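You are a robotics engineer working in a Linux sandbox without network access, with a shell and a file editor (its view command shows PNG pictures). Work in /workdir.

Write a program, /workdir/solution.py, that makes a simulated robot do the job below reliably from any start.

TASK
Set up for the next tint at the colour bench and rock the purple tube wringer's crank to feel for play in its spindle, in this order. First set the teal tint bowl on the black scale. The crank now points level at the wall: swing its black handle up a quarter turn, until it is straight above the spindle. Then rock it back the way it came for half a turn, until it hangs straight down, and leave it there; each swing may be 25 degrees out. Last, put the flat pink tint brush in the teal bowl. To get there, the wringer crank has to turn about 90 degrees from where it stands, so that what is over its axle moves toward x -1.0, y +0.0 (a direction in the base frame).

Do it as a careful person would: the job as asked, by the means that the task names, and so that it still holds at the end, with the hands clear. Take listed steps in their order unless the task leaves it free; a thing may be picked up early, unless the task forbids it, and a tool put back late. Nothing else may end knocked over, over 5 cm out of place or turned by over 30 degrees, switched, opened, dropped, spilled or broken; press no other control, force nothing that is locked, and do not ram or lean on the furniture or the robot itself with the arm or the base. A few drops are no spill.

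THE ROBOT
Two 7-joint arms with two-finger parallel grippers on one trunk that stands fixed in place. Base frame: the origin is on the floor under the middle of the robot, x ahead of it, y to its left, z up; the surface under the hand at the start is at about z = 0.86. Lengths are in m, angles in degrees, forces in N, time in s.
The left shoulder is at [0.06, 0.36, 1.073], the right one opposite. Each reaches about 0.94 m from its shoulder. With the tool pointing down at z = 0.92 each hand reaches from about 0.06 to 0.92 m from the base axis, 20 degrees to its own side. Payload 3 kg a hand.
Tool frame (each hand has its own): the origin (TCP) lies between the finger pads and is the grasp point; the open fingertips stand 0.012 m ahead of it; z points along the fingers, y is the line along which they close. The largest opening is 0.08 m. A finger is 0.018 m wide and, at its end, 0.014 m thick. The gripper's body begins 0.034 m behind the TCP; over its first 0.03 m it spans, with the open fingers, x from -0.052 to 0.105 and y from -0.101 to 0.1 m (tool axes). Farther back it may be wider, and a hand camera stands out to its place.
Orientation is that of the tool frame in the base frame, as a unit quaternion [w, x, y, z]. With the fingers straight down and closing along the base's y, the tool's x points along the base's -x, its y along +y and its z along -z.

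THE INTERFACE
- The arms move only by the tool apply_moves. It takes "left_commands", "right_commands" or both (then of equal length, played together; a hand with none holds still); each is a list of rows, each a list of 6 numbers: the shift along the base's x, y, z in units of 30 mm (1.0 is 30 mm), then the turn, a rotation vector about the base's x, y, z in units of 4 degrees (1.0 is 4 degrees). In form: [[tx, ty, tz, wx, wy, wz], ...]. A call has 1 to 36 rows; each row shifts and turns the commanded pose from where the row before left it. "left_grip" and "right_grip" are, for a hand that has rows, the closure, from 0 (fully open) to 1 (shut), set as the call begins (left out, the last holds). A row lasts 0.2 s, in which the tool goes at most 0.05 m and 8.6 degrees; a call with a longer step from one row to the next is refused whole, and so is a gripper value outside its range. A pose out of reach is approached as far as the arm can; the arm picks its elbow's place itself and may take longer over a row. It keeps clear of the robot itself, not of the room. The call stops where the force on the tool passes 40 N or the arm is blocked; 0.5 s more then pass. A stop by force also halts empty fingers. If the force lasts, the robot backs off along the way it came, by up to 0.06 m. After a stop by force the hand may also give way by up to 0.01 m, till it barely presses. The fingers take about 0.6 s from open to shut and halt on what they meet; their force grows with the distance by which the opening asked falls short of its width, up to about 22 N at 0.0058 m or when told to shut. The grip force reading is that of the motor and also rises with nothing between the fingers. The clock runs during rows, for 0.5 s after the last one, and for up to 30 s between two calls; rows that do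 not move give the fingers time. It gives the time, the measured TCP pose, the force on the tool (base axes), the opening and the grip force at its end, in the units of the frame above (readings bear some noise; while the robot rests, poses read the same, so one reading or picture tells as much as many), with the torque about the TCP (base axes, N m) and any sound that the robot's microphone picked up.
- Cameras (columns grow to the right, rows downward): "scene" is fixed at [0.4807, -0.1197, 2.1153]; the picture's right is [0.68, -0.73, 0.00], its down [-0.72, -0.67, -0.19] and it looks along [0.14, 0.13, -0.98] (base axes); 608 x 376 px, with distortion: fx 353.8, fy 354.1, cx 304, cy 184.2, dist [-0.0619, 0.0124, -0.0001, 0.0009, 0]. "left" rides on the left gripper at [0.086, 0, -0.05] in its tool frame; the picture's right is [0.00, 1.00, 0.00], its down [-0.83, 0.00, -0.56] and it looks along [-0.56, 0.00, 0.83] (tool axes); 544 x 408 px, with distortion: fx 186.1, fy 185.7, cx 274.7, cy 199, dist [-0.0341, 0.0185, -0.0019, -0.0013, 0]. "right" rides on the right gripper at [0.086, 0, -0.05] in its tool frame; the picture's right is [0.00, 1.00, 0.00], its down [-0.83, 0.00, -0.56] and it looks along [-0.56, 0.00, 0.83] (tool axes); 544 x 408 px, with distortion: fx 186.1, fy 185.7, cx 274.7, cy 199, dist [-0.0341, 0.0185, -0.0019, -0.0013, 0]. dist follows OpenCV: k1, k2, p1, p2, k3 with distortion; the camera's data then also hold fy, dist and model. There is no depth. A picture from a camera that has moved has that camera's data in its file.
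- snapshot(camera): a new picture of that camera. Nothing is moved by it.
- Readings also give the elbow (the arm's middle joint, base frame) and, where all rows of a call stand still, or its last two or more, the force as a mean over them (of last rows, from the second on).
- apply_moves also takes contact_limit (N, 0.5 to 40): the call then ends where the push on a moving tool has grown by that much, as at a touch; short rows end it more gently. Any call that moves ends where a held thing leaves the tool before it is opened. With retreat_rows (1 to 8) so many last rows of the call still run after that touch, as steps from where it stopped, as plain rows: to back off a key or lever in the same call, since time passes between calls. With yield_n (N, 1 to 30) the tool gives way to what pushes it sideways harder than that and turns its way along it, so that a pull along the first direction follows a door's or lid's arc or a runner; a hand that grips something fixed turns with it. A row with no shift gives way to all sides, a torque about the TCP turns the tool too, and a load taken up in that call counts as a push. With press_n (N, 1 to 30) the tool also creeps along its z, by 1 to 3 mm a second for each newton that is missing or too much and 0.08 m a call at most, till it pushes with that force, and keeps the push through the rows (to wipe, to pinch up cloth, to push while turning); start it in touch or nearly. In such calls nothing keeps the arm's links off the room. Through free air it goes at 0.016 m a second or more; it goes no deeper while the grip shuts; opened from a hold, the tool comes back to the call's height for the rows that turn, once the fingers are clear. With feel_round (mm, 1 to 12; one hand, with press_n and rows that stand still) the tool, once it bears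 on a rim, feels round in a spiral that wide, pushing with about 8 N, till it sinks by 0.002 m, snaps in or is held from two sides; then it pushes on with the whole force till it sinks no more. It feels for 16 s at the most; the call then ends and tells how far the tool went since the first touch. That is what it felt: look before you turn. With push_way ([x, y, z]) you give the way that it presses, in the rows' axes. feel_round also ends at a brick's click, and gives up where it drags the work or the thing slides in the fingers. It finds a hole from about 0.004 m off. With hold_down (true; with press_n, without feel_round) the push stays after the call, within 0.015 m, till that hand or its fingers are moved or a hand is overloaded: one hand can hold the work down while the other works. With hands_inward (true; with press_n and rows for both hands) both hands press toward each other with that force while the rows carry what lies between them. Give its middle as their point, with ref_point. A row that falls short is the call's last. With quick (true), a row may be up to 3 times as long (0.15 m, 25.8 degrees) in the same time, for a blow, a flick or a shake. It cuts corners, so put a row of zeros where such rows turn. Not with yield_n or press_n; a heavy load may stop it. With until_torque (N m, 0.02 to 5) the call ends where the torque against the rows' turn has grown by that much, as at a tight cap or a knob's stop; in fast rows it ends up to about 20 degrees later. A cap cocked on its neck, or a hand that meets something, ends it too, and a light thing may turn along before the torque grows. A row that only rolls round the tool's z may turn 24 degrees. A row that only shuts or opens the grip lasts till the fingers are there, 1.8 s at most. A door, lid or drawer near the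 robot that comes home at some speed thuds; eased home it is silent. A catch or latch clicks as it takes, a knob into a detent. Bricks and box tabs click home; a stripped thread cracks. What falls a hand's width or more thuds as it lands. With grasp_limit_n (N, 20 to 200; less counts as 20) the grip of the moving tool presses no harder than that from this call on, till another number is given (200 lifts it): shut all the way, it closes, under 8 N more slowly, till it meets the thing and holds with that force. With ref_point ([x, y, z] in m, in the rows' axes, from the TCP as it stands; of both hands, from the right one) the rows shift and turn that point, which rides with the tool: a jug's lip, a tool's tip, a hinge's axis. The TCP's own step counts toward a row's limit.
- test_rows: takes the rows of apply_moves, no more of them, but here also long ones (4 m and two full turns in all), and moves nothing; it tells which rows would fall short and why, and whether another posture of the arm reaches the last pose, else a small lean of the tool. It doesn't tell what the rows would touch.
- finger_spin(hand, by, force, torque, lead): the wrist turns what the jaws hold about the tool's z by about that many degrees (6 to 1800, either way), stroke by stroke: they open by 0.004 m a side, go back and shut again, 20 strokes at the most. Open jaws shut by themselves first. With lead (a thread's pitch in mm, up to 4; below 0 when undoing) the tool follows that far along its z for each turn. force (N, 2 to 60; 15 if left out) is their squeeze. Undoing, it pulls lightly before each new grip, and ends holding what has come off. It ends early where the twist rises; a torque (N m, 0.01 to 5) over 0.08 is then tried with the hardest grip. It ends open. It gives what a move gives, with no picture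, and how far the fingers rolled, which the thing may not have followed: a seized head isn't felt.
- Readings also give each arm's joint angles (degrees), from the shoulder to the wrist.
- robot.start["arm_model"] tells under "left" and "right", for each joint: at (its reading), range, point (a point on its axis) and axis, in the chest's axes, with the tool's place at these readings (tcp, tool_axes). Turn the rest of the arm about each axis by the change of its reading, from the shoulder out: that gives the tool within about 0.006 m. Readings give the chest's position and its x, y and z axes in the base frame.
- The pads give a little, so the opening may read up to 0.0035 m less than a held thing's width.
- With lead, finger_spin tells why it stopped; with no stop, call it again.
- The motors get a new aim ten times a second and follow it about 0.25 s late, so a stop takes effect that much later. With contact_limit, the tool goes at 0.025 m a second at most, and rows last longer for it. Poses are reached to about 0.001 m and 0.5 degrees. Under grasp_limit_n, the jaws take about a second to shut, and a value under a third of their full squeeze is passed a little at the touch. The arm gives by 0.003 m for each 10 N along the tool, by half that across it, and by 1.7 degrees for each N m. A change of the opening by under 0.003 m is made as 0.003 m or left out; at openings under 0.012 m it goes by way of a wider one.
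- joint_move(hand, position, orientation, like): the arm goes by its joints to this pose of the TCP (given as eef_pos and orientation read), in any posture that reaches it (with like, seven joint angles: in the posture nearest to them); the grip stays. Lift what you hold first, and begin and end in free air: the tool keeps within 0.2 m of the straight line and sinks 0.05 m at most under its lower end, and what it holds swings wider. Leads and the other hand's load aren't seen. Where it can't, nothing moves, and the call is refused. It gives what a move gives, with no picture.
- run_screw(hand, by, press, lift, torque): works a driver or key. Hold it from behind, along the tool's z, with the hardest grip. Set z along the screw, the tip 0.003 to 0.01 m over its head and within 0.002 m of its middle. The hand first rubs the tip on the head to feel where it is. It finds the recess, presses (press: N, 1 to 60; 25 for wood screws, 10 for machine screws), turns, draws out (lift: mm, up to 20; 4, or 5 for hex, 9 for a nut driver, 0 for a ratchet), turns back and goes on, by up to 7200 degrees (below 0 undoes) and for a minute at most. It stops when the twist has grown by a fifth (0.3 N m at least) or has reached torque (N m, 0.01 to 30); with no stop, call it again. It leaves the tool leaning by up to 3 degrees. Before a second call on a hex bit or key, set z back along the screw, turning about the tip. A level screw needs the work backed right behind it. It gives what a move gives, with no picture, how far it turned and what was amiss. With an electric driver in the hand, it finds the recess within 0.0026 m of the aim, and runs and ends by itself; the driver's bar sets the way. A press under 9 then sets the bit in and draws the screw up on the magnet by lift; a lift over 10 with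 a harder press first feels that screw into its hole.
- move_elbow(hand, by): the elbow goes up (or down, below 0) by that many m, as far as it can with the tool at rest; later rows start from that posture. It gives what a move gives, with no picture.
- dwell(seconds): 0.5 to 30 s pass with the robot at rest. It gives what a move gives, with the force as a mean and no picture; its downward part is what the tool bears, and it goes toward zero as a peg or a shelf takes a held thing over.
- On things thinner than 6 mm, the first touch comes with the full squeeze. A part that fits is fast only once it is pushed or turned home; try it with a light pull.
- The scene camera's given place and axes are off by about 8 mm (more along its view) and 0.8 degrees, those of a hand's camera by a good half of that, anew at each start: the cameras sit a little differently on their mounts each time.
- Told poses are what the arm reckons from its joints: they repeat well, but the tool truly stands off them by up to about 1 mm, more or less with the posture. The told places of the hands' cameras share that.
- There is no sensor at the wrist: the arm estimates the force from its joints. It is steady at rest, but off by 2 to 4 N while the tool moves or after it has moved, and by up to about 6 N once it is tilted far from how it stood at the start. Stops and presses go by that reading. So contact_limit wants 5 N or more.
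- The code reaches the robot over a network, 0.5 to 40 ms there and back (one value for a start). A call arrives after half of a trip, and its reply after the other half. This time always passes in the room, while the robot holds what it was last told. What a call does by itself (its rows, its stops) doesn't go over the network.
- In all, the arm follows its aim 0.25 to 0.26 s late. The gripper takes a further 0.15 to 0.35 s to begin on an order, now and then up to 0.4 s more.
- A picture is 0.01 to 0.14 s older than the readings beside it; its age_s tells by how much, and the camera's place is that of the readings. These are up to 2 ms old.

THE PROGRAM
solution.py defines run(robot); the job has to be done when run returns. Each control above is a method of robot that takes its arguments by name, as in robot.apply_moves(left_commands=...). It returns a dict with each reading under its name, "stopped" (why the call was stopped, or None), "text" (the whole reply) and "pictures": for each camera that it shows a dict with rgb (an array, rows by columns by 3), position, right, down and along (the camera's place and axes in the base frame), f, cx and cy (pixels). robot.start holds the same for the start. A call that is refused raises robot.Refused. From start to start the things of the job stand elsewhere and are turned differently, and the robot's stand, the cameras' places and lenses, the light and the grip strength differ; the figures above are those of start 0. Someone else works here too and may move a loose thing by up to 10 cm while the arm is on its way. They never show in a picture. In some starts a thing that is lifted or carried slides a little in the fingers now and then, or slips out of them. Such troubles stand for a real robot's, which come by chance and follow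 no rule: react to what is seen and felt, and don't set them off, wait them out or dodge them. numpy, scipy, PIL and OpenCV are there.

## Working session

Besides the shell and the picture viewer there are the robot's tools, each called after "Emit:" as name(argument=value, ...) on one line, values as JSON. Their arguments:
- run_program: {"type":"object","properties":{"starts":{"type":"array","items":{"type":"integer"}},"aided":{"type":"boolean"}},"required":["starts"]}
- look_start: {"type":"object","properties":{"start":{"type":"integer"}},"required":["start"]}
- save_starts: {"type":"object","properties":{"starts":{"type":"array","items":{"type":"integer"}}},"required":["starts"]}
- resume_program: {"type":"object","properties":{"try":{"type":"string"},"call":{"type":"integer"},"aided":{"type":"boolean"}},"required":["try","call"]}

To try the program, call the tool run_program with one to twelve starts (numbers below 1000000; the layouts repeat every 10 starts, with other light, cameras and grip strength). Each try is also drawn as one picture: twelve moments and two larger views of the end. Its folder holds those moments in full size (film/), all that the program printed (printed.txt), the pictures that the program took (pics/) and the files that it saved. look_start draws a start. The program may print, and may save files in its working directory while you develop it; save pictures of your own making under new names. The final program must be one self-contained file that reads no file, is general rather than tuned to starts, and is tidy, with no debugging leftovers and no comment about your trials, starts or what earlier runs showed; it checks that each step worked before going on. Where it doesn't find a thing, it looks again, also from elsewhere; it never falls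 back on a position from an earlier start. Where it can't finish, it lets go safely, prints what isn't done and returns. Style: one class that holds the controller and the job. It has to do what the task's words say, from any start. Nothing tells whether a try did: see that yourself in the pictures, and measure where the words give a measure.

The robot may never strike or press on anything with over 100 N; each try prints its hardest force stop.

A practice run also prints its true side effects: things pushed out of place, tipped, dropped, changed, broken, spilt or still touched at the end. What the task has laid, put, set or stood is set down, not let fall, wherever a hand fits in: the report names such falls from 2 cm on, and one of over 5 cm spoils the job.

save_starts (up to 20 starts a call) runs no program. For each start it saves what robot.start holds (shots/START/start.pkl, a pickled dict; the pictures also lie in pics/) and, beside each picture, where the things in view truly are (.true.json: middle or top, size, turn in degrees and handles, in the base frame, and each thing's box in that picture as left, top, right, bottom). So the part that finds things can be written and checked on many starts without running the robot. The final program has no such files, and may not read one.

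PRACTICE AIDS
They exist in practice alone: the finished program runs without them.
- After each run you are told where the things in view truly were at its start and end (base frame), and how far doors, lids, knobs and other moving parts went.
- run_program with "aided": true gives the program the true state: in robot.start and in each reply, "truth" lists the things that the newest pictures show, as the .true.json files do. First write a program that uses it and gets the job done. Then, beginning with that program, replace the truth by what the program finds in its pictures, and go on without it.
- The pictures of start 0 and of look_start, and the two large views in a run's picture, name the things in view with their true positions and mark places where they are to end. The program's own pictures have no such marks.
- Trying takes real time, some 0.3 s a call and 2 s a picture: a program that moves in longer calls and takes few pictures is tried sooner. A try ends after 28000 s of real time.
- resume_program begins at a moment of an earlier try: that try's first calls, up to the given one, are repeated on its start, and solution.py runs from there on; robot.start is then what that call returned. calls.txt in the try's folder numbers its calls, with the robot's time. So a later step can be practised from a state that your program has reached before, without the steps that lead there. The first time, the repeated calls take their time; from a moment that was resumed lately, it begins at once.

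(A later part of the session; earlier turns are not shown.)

Emit:
run_program(starts=[100,101,102,103,104,105,106,107,108,109])

```text
start 100: the program ran to its end; ended at 160 s after 106 calls; force stops 0; side effects: none; picture: runs/014_start100/film.png
truly, at the start (base frame, m): tint bowl middle [0.495, -0.262, 0.888], turned -37.0 degrees; kitchen scale pan top [0.778, 0.115, 0.878], turned -90.0 degrees; wringer crank middle [0.838, 0.1, 1.108], turned to 90.0 degrees (shut 0.0, open 360.0); tint brush middle [0.529, 0.052, 0.863], turned -8.0 degrees; colour cream tube middle [0.78, 0.16, 1.08], turned -90.0 degrees
truly, at the end (base frame, m): tint bowl middle [0.767, 0.129, 0.906], turned 180.0 degrees; kitchen scale pan top [0.778, 0.115, 0.878], turned -90.0 degrees; wringer crank middle [0.801, 0.1, 1.069], turned to 2.8 degrees (shut 0.0, open 360.0); tint brush middle [0.734, 0.107, 0.935], turned 23.0 degrees; sponge middle [0.46, 0.6, 0.876]; colour cream tube middle [0.546, 0.45, 0.869], turned -90.0 degrees; colour cream tube middle [0.546, 0.395, 0.869], turned -90.0 degrees; colour cream tube middle [0.546, 0.34, 0.869], turned -90.0 degrees; tint bowl middle [0.582, 0.58, 0.888], turned 180.0 degrees; tube cap middle [0.61, 0.45, 0.874], turned -90.0 degrees; tube cap middle [0.61, 0.395, 0.874], turned -90.0 degrees; tube cap middle [0.61, 0.34, 0.874], turned -90.0 degrees
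truly, parts that move: wringer crank turns from 0 (shut) to 360 (open) degrees: 90 at the start, 2.8 to 180.4 on the way, 2.8 at the end; 30 vol developer pump slides from 0 (shut) to 13 (open) mm: -0 at the start, -0 to -0 on the way, -0 at the end; kitchen scale tare button slides from 0 (shut) to 2 (open) mm: -0 at the start, -0 to -0 on the way, -0 at the end; foil feed button slides from 0 (shut) to 3 (open) mm: -0 at the start, -0 to -0 on the way, -0 at the end; far left top colour drawer slides from 0 (shut) to 352 (open) mm: 0.3 at the start, 0.3 to 0.3 on the way, 0.3 at the end; 20 vol developer pump slides from 0 (shut) to 13 (open) mm: -0 at the start, -0 to -0 on the way, -0 at the end; mixer switch turns from -12 (shut) to 12 (open) degrees: -12 at the start, -12 to -12 on the way, -12 at the end
The bowl has slid in the fingers
Done: set the teal bowl on the scale
Done: rock the wringer's crank
The left hand stopped short: stopped in row 7 (left hand): the held thing left the tool; the commanded pose is now the measured one
Done: put the pink brush in the bowl

start 101: the program ran to its end; ended at 133 s after 90 calls; force stops 0; side effects: none; picture: runs/014_start101/film.png
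truly, at the start (base frame, m): tint bowl middle [0.45, -0.22, 0.888], turned 122.0 degrees; kitchen scale pan top [0.728, 0.142, 0.878], turned -90.0 degrees; wringer crank middle [0.788, 0.15, 1.108], turned to 90.0 degrees (shut 0.0, open 360.0); tint brush middle [0.465, 0.112, 0.863], turned 0.0 degrees
truly, at the end (base frame, m): tint bowl middle [0.709, 0.158, 0.906], turned -165.0 degrees; kitchen scale pan top [0.728, 0.142, 0.878], turned -90.0 degrees; wringer crank middle [0.752, 0.15, 1.07], turned to 5.1 degrees (shut 0.0, open 360.0); tint brush middle [0.674, 0.144, 0.935], turned 19.0 degrees; colour cream tube middle [0.496, 0.445, 0.869], turned -90.0 degrees; colour cream tube middle [0.496, 0.5, 0.869], turned -90.0 degrees; colour cream tube middle [0.496, 0.39, 0.869], turned -90.0 degrees; tube cap middle [0.56, 0.445, 0.874], turned -90.0 degrees; tube cap middle [0.56, 0.5, 0.874], turned -90.0 degrees; sponge middle [0.41, 0.65, 0.876]; tube cap middle [0.56, 0.39, 0.874], turned -90.0 degrees; tint bowl middle [0.532, 0.63, 0.888], turned 180.0 degrees
truly, parts that move: wringer crank turns from 0 (shut) to 360 (open) degrees: 90 at the start, 5.1 to 179.1 on the way, 5.1 at the end; kitchen scale tare button slides from 0 (shut) to 2 (open) mm: -0 at the start, -0 to -0 on the way, -0 at the end; 30 vol developer pump slides from 0 (shut) to 13 (open) mm: -0 at the start, -0 to -0 on the way, -0 at the end; far left top colour drawer slides from 0 (shut) to 352 (open) mm: 0.3 at the start, 0.3 to 0.3 on the way, 0.3 at the end; 20 vol developer pump slides from 0 (shut) to 13 (open) mm: -0 at the start, -0 to -0 on the way, -0 at the end; mixer switch turns from -12 (shut) to 12 (open) degrees: -12 at the start, -12 to -12 on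 the way, -12 at the end
Done: set the teal bowl on the scale
Done: rock the wringer's crank
Done: put the pink brush in the bowl

start 102: the program ran to its end; ended at 133 s after 90 calls; force stops 0; side effects: none; picture: runs/014_start102/film.png
truly, at the start (base frame, m): tint bowl middle [0.601, -0.033, 0.888], turned 86.0 degrees; kitchen scale pan top [0.828, 0.153, 0.878], turned -90.0 degrees; wringer crank middle [0.888, 0.05, 1.108], turned to 90.0 degrees (shut 0.0, open 360.0); tint brush middle [0.565, 0.123, 0.863], turned 0.0 degrees
truly, at the end (base frame, m): tint bowl middle [0.808, 0.138, 0.906], turned -179.0 degrees; kitchen scale pan top [0.828, 0.153, 0.878], turned -90.0 degrees; wringer crank middle [0.856, 0.05, 1.07], turned to 10.1 degrees (shut 0.0, open 360.0); tint brush middle [0.771, 0.137, 0.934], turned 1.0 degrees; sponge middle [0.51, 0.55, 0.876]; colour cream tube middle [0.596, 0.4, 0.869], turned -90.0 degrees; colour cream tube middle [0.596, 0.345, 0.869], turned -90.0 degrees; tint bowl middle [0.632, 0.53, 0.888], turned 180.0 degrees
truly, parts that move: wringer crank turns from 0 (shut) to 360 (open) degrees: 90 at the start, 10.1 to 174.7 on the way, 10.1 at the end; kitchen scale tare button slides from 0 (shut) to 2 (open) mm: -0 at the start, -0 to -0 on the way, -0 at the end; 20 vol developer pump slides from 0 (shut) to 13 (open) mm: -0 at the start, -0 to -0 on the way, -0 at the end; far left top colour drawer slides from 0 (shut) to 352 (open) mm: 0.3 at the start, 0.3 to 0.3 on the way, 0.3 at the end; mixer whisk turns from 0 (shut) to 360 (open) degrees: 0 at the start, 0 to 0 on the way, 0 at the end; 30 vol developer pump slides from 0 (shut) to 13 (open) mm: -0 at the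 start, -0 to -0 on the way, -0 at the end; mixer switch turns from -12 (shut) to 12 (open) degrees: -12 at the start, -12 to -12 on the way, -12 at the end
The bowl has slid in the fingers
Done: set the teal bowl on the scale
Done: rock the wringer's crank
Done: put the pink brush in the bowl

start 103: the program ran to its end; ended at 132 s after 90 calls; force stops 0; side effects: none; picture: runs/014_start103/film.png
truly, at the start (base frame, m): tint bowl middle [0.42, -0.123, 0.888], turned -175.0 degrees; kitchen scale pan top [0.678, 0.216, 0.878], turned -90.0 degrees; wringer crank middle [0.738, 0.1, 1.108], turned to 90.0 degrees (shut 0.0, open 360.0); tint brush middle [0.378, 0.123, 0.863], turned -3.0 degrees; colour cream tube middle [0.68, 0.16, 1.08], turned -90.0 degrees
truly, at the end (base frame, m): tint bowl middle [0.664, 0.206, 0.906], turned 151.0 degrees; kitchen scale pan top [0.678, 0.216, 0.878], turned -90.0 degrees; wringer crank middle [0.706, 0.1, 1.07], turned to 10.9 degrees (shut 0.0, open 360.0); tint brush middle [0.624, 0.197, 0.935], turned 0.0 degrees; colour cream tube middle [0.446, 0.45, 0.869], turned -90.0 degrees; colour cream tube middle [0.446, 0.395, 0.869], turned -90.0 degrees; tube cap middle [0.51, 0.45, 0.874], turned -90.0 degrees; sponge middle [0.36, 0.6, 0.876]; tint bowl middle [0.482, 0.58, 0.888], turned 180.0 degrees; tube cap middle [0.51, 0.395, 0.874], turned -90.0 degrees; colour cream tube middle [0.446, 0.34, 0.869], turned -90.0 degrees; tube cap middle [0.51, 0.34, 0.874], turned -90.0 degrees; tint brush middle [0.415, 0.256, 0.863], turned 0.0 degrees
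truly, parts that move: wringer crank turns from 0 (shut) to 360 (open) degrees: 90 at the start, 10.9 to 177.2 on the way, 10.9 at the end; kitchen scale tare button slides from 0 (shut) to 2 (open) mm: -0 at the start, -0 to -0 on the way, -0 at the end; far left top colour drawer slides from 0 (shut) to 352 (open) mm: 0.3 at the start, 0.3 to 0.3 on the way, 0.3 at the end; mixer whisk turns from 0 (shut) to 360 (open) degrees: 0 at the start, 0 to 0 on the way, 0 at the end; mixer switch turns from -12 (shut) to 12 (open) degrees: -12 at the start, -12 to -12 on the way, -12 at the end; mixer head turns from 0 (shut) to 65 (open) degrees: -0 at the start, -0 to -0 on the way, -0 at the end; 20 vol developer pump slides from 0 (shut) to 13 (open) mm: -0 at the start, -0 to -0 on the way, -0 at the end; 30 vol developer pump slides from 0 (shut) to 13 (open) mm: -0 at the start, -0 to -0 on the way, -0 at the end
Done: set the teal bowl on the scale
Done: rock the wringer's crank
Done: put the pink brush in the bowl

start 104: the program ran to its end; ended at 146 s after 98 calls; force stops 0; side effects: none; picture: runs/014_start104/film.png
truly, at the start (base frame, m): tint bowl middle [0.469, -0.242, 0.888], turned 139.0 degrees; kitchen scale pan top [0.728, 0.043, 0.878], turned -90.0 degrees; wringer crank middle [0.788, 0.05, 1.108], turned to 90.0 degrees (shut 0.0, open 360.0); tint brush middle [0.444, -0.026, 0.863], turned -6.0 degrees; colour cream tube middle [0.73, 0.11, 1.08], turned -90.0 degrees
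truly, at the end (base frame, m): tint bowl middle [0.711, 0.062, 0.906], turned -180.0 degrees; kitchen scale pan top [0.728, 0.043, 0.878], turned -90.0 degrees; wringer crank middle [0.752, 0.05, 1.07], turned to 4.2 degrees (shut 0.0, open 360.0); tint brush middle [0.679, 0.037, 0.935], turned 28.0 degrees; sponge middle [0.41, 0.55, 0.876]; colour cream tube middle [0.496, 0.4, 0.869], turned -90.0 degrees; tint bowl middle [0.532, 0.53, 0.888], turned 180.0 degrees; colour cream tube middle [0.496, 0.345, 0.869], turned -90.0 degrees; tube cap middle [0.56, 0.4, 0.874], turned -90.0 degrees; tube cap middle [0.56, 0.345, 0.874], turned -90.0 degrees; colour cream tube middle [0.496, 0.29, 0.869], turned -90.0 degrees; tube cap middle [0.56, 0.29, 0.874], turned -90.0 degrees
truly, parts that move: wringer crank turns from 0 (shut) to 360 (open) degrees: 90 at the start, 4.2 to 183.3 on the way, 4.2 at the end; kitchen scale tare button slides from 0 (shut) to 2 (open) mm: -0 at the start, -0 to -0 on the way, -0 at the end; 30 vol developer pump slides from 0 (shut) to 13 (open) mm: -0 at the start, -0 to -0 on the way, -0 at the end; 20 vol developer pump slides from 0 (shut) to 13 (open) mm: -0 at the start, -0 to -0 on the way, -0 at the end; far left top colour drawer slides from 0 (shut) to 352 (open) mm: 0.3 at the start, 0.3 to 0.3 on the way, 0.3 at the end; mixer switch turns from -12 (shut) to 12 (open) degrees: -12 at the start, -12 to -12 on the way, -12 at the end; mixer head turns from 0 (shut) to 65 (open) degrees: -0 at the start, -0 to -0 on the way, -0 at the end
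The bowl lies elsewhere now
Done: set the teal bowl on the scale
Done: rock the wringer's crank
Done: put the pink brush in the bowl

start 105: the program ran to its end; ended at 142 s after 97 calls; force stops 0; side effects: none; picture: runs/014_start105/film.png
truly, at the start (base frame, m): tint bowl middle [0.535, -0.282, 0.888], turned -116.0 degrees; kitchen scale pan top [0.778, 0.086, 0.878], turned -90.0 degrees; wringer crank middle [0.838, 0.05, 1.108], turned to 90.0 degrees (shut 0.0, open 360.0); tint brush middle [0.515, 0.056, 0.863], turned 0.0 degrees
truly, at the end (base frame, m): tint bowl middle [0.761, 0.091, 0.906], turned -179.0 degrees; kitchen scale pan top [0.778, 0.086, 0.878], turned -90.0 degrees; wringer crank middle [0.803, 0.05, 1.07], turned to 6.6 degrees (shut 0.0, open 360.0); tint brush middle [0.724, 0.089, 0.935], turned 1.0 degrees; sponge middle [0.46, 0.55, 0.876]; colour cream tube middle [0.546, 0.4, 0.869], turned -90.0 degrees; tint bowl middle [0.582, 0.53, 0.888], turned 180.0 degrees; colour cream tube middle [0.546, 0.345, 0.869], turned -90.0 degrees; tube cap middle [0.61, 0.4, 0.874], turned -90.0 degrees; colour cream tube middle [0.546, 0.29, 0.869], turned -90.0 degrees; tube cap middle [0.61, 0.345, 0.874], turned -90.0 degrees
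truly, parts that move: wringer crank turns from 0 (shut) to 360 (open) degrees: 90 at the start, 6.6 to 180 on the way, 6.6 at the end; 30 vol developer pump slides from 0 (shut) to 13 (open) mm: -0 at the start, -0 to -0 on the way, -0 at the end; kitchen scale tare button slides from 0 (shut) to 2 (open) mm: -0 at the start, -0 to -0 on the way, -0 at the end; far left top colour drawer slides from 0 (shut) to 352 (open) mm: 0.3 at the start, 0.3 to 0.3 on the way, 0.3 at the end; 20 vol developer pump slides from 0 (shut) to 13 (open) mm: -0 at the start, -0 to -0 on the way, -0 at the end; mixer switch turns from -12 (shut) to 12 (open) degrees: -12 at the start, -12 to -12 on the way, -12 at the end
The bowl lies elsewhere now
Done: set the teal bowl on the scale
Done: rock the wringer's crank
Done: put the pink brush in the bowl

start 106: the program ran to its end; ended at 143 s after 97 calls; force stops 0; side effects: none; picture: runs/014_start106/film.png
truly, at the start (base frame, m): tint bowl middle [0.584, -0.156, 0.888], turned -154.0 degrees; kitchen scale pan top [0.728, 0.224, 0.878], turned -90.0 degrees; wringer crank middle [0.788, 0.1, 1.108], turned to 90.0 degrees (shut 0.0, open 360.0); tint brush middle [0.465, 0.194, 0.863], turned 0.0 degrees; colour cream tube middle [0.73, 0.16, 1.08], turned -90.0 degrees
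truly, at the end (base frame, m): tint bowl middle [0.711, 0.201, 0.906], turned 180.0 degrees; kitchen scale pan top [0.728, 0.224, 0.878], turned -90.0 degrees; wringer crank middle [0.752, 0.1, 1.069], turned to 4.0 degrees (shut 0.0, open 360.0); tint brush middle [0.674, 0.201, 0.935], turned 0.0 degrees; colour cream tube middle [0.496, 0.45, 0.869], turned -90.0 degrees; sponge middle [0.41, 0.6, 0.876]; colour cream tube middle [0.496, 0.395, 0.869], turned -90.0 degrees; tube cap middle [0.56, 0.45, 0.874], turned -90.0 degrees; colour cream tube middle [0.496, 0.34, 0.869], turned -90.0 degrees; tint bowl middle [0.532, 0.58, 0.888], turned 180.0 degrees; tube cap middle [0.56, 0.395, 0.874], turned -90.0 degrees; tube cap middle [0.56, 0.34, 0.874], turned -90.0 degrees; tint brush middle [0.465, 0.264, 0.863], turned 0.0 degrees
truly, parts that move: wringer crank turns from 0 (shut) to 360 (open) degrees: 90 at the start, 4 to 173.6 on the way, 4 at the end; 30 vol developer pump slides from 0 (shut) to 13 (open) mm: -0 at the start, -0 to -0 on the way, -0 at the end; 20 vol developer pump slides from 0 (shut) to 13 (open) mm: -0 at the start, -0 to -0 on the way, -0 at the end; kitchen scale tare button slides from 0 (shut) to 2 (open) mm: -0 at the start, -0 to -0 on the way, -0 at the end; far left top colour drawer slides from 0 (shut) to 352 (open) mm: 0.3 at the start, 0.3 to 0.3 on the way, 0.3 at the end; mixer whisk turns from 0 (shut) to 360 (open) degrees: 0 at the start, 0 to 0 on the way, 0 at the end; mixer switch turns from -12 (shut) to 12 (open) degrees: -12 at the start, -12 to -12 on the way, -12 at the end
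The bowl has slid in the fingers
Done: set the teal bowl on the scale
Done: rock the wringer's crank
The brush lies elsewhere now
Done: put the pink brush in the bowl

start 107: the program ran to its end; ended at 159 s after 97 calls; force stops 0; side effects: none; picture: runs/014_start107/film.png
truly, at the start (base frame, m): tint bowl middle [0.552, -0.082, 0.888], turned -7.0 degrees; kitchen scale pan top [0.828, 0.193, 0.878], turned -90.0 degrees; wringer crank middle [0.888, 0.05, 1.108], turned to 90.0 degrees (shut 0.0, open 360.0); tint brush middle [0.555, 0.138, 0.863], turned -168.0 degrees
truly, at the end (base frame, m): tint bowl middle [0.807, 0.175, 0.906], turned 164.0 degrees; kitchen scale pan top [0.828, 0.193, 0.878], turned -90.0 degrees; wringer crank middle [0.856, 0.05, 1.07], turned to 9.7 degrees (shut 0.0, open 360.0); tint brush middle [0.768, 0.169, 0.935], turned 1.0 degrees; sponge middle [0.51, 0.55, 0.876]; colour cream tube middle [0.596, 0.4, 0.869], turned -90.0 degrees; colour cream tube middle [0.596, 0.345, 0.869], turned -90.0 degrees; tint bowl middle [0.632, 0.53, 0.888], turned 180.0 degrees
truly, parts that move: wringer crank turns from 0 (shut) to 360 (open) degrees: 90 at the start, 9.7 to 178.4 on the way, 9.7 at the end; kitchen scale tare button slides from 0 (shut) to 2 (open) mm: -0 at the start, -0 to -0 on the way, -0 at the end; 20 vol developer pump slides from 0 (shut) to 13 (open) mm: -0 at the start, -0 to -0 on the way, -0 at the end; 30 vol developer pump slides from 0 (shut) to 13 (open) mm: -0 at the start, -0 to -0 on the way, -0 at the end; far left top colour drawer slides from 0 (shut) to 352 (open) mm: 0.3 at the start, 0.3 to 0.3 on the way, 0.3 at the end; mixer whisk turns from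 0 (shut) to 360 (open) degrees: 0 at the start, 0 to 0 on the way, 0 at the end; mixer switch turns from -12 (shut) to 12 (open) degrees: -12 at the start, -12 to -12 on the way, -12 at the end
The bowl has slid in the fingers
Done: set the teal bowl on the scale
Done: rock the wringer's crank
The brush has slid in the fingers
Done: put the pink brush in the bowl

start 108: the program ran to its end; ended at 146 s after 92 calls; force stops 0; side effects: none; picture: runs/014_start108/film.png
truly, at the start (base frame, m): tint bowl middle [0.479, -0.147, 0.888], turned -63.0 degrees; kitchen scale pan top [0.728, 0.107, 0.878], turned -90.0 degrees; wringer crank middle [0.788, 0.1, 1.108], turned to 90.0 degrees (shut 0.0, open 360.0); tint brush middle [0.453, 0.035, 0.863], turned -173.0 degrees; colour cream tube middle [0.73, 0.16, 1.08], turned -90.0 degrees
truly, at the end (base frame, m): tint bowl middle [0.708, 0.116, 0.906], turned -166.0 degrees; kitchen scale pan top [0.728, 0.107, 0.878], turned -90.0 degrees; wringer crank middle [0.752, 0.1, 1.07], turned to 4.2 degrees (shut 0.0, open 360.0); tint brush middle [0.683, 0.085, 0.935], turned 40.0 degrees; colour cream tube middle [0.496, 0.45, 0.869], turned -90.0 degrees; sponge middle [0.41, 0.6, 0.876]; colour cream tube middle [0.496, 0.395, 0.869], turned -90.0 degrees; colour cream tube middle [0.496, 0.34, 0.869], turned -90.0 degrees; tube cap middle [0.56, 0.45, 0.874], turned -90.0 degrees; tint bowl middle [0.532, 0.58, 0.888], turned 180.0 degrees; tube cap middle [0.56, 0.395, 0.874], turned -90.0 degrees; tube cap middle [0.56, 0.34, 0.874], turned -90.0 degrees
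truly, parts that move: wringer crank turns from 0 (shut) to 360 (open) degrees: 90 at the start, 4.2 to 177.9 on the way, 4.2 at the end; kitchen scale tare button slides from 0 (shut) to 2 (open) mm: -0 at the start, -0 to -0 on the way, -0 at the end; 30 vol developer pump slides from 0 (shut) to 13 (open) mm: -0 at the start, -0 to -0 on the way, -0 at the end; 20 vol developer pump slides from 0 (shut) to 13 (open) mm: -0 at the start, -0 to -0 on the way, -0 at the end; mixer head turns from 0 (shut) to 65 (open) degrees: -0 at the start, -0 to -0 on the way, -0 at the end; far left top colour drawer slides from 0 (shut) to 352 (open) mm: 0.3 at the start, 0.3 to 0.3 on the way, 0.3 at the end
Done: set the teal bowl on the scale
Done: rock the wringer's crank
Done: put the pink brush in the bowl

start 109: the program ran to its end; ended at 143 s after 97 calls; force stops 0; side effects: none; picture: runs/014_start109/film.png
truly, at the start (base frame, m): tint bowl middle [0.386, -0.224, 0.888], turned -26.0 degrees; kitchen scale pan top [0.678, 0.125, 0.878], turned -90.0 degrees; wringer crank middle [0.738, 0.1, 1.108], turned to 90.0 degrees (shut 0.0, open 360.0); tint brush middle [0.439, 0.029, 0.863], turned -43.0 degrees
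truly, at the end (base frame, m): tint bowl middle [0.658, 0.125, 0.906], turned -149.0 degrees; kitchen scale pan top [0.678, 0.125, 0.878], turned -90.0 degrees; wringer crank middle [0.704, 0.1, 1.07], turned to 7.5 degrees (shut 0.0, open 360.0); tint brush middle [0.622, 0.112, 0.935], turned 23.0 degrees; colour cream tube middle [0.446, 0.45, 0.869], turned -90.0 degrees; colour cream tube middle [0.446, 0.395, 0.869], turned -90.0 degrees; tube cap middle [0.51, 0.45, 0.874], turned -90.0 degrees; sponge middle [0.36, 0.6, 0.876]; tint bowl middle [0.482, 0.58, 0.888], turned 180.0 degrees; tube cap middle [0.51, 0.395, 0.874], turned -90.0 degrees; colour cream tube middle [0.446, 0.34, 0.869], turned -90.0 degrees; tube cap middle [0.51, 0.34, 0.874], turned -90.0 degrees
truly, parts that move: wringer crank turns from 0 (shut) to 360 (open) degrees: 90 at the start, 7.5 to 181.5 on the way, 7.5 at the end; 30 vol developer pump slides from 0 (shut) to 13 (open) mm: -0 at the start, -0 to -0 on the way, -0 at the end; kitchen scale tare button slides from 0 (shut) to 2 (open) mm: -0 at the start, -0 to -0 on the way, -0 at the end; foil feed button slides from 0 (shut) to 3 (open) mm: -0 at the start, -0 to -0 on the way, -0 at the end; 20 vol developer pump slides from 0 (shut) to 13 (open) mm: -0 at the start, -0 to -0 on the way, -0 at the end; mixer switch turns from -12 (shut) to 12 (open) degrees: -12 at the start, -12 to -12 on the way, -12 at the end; mixer head turns from 0 (shut) to 65 (open) degrees: -0 at the start, -0 to -0 on the way, -0 at the end; far left top colour drawer slides from 0 (shut) to 352 (open) mm: 0.3 at the start, 0.3 to 0.3 on the way, 0.3 at the end
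The bowl lies elsewhere now
Done: set the teal bowl on the scale
Done: rock the wringer's crank
Done: put the pink brush in the bowl
```

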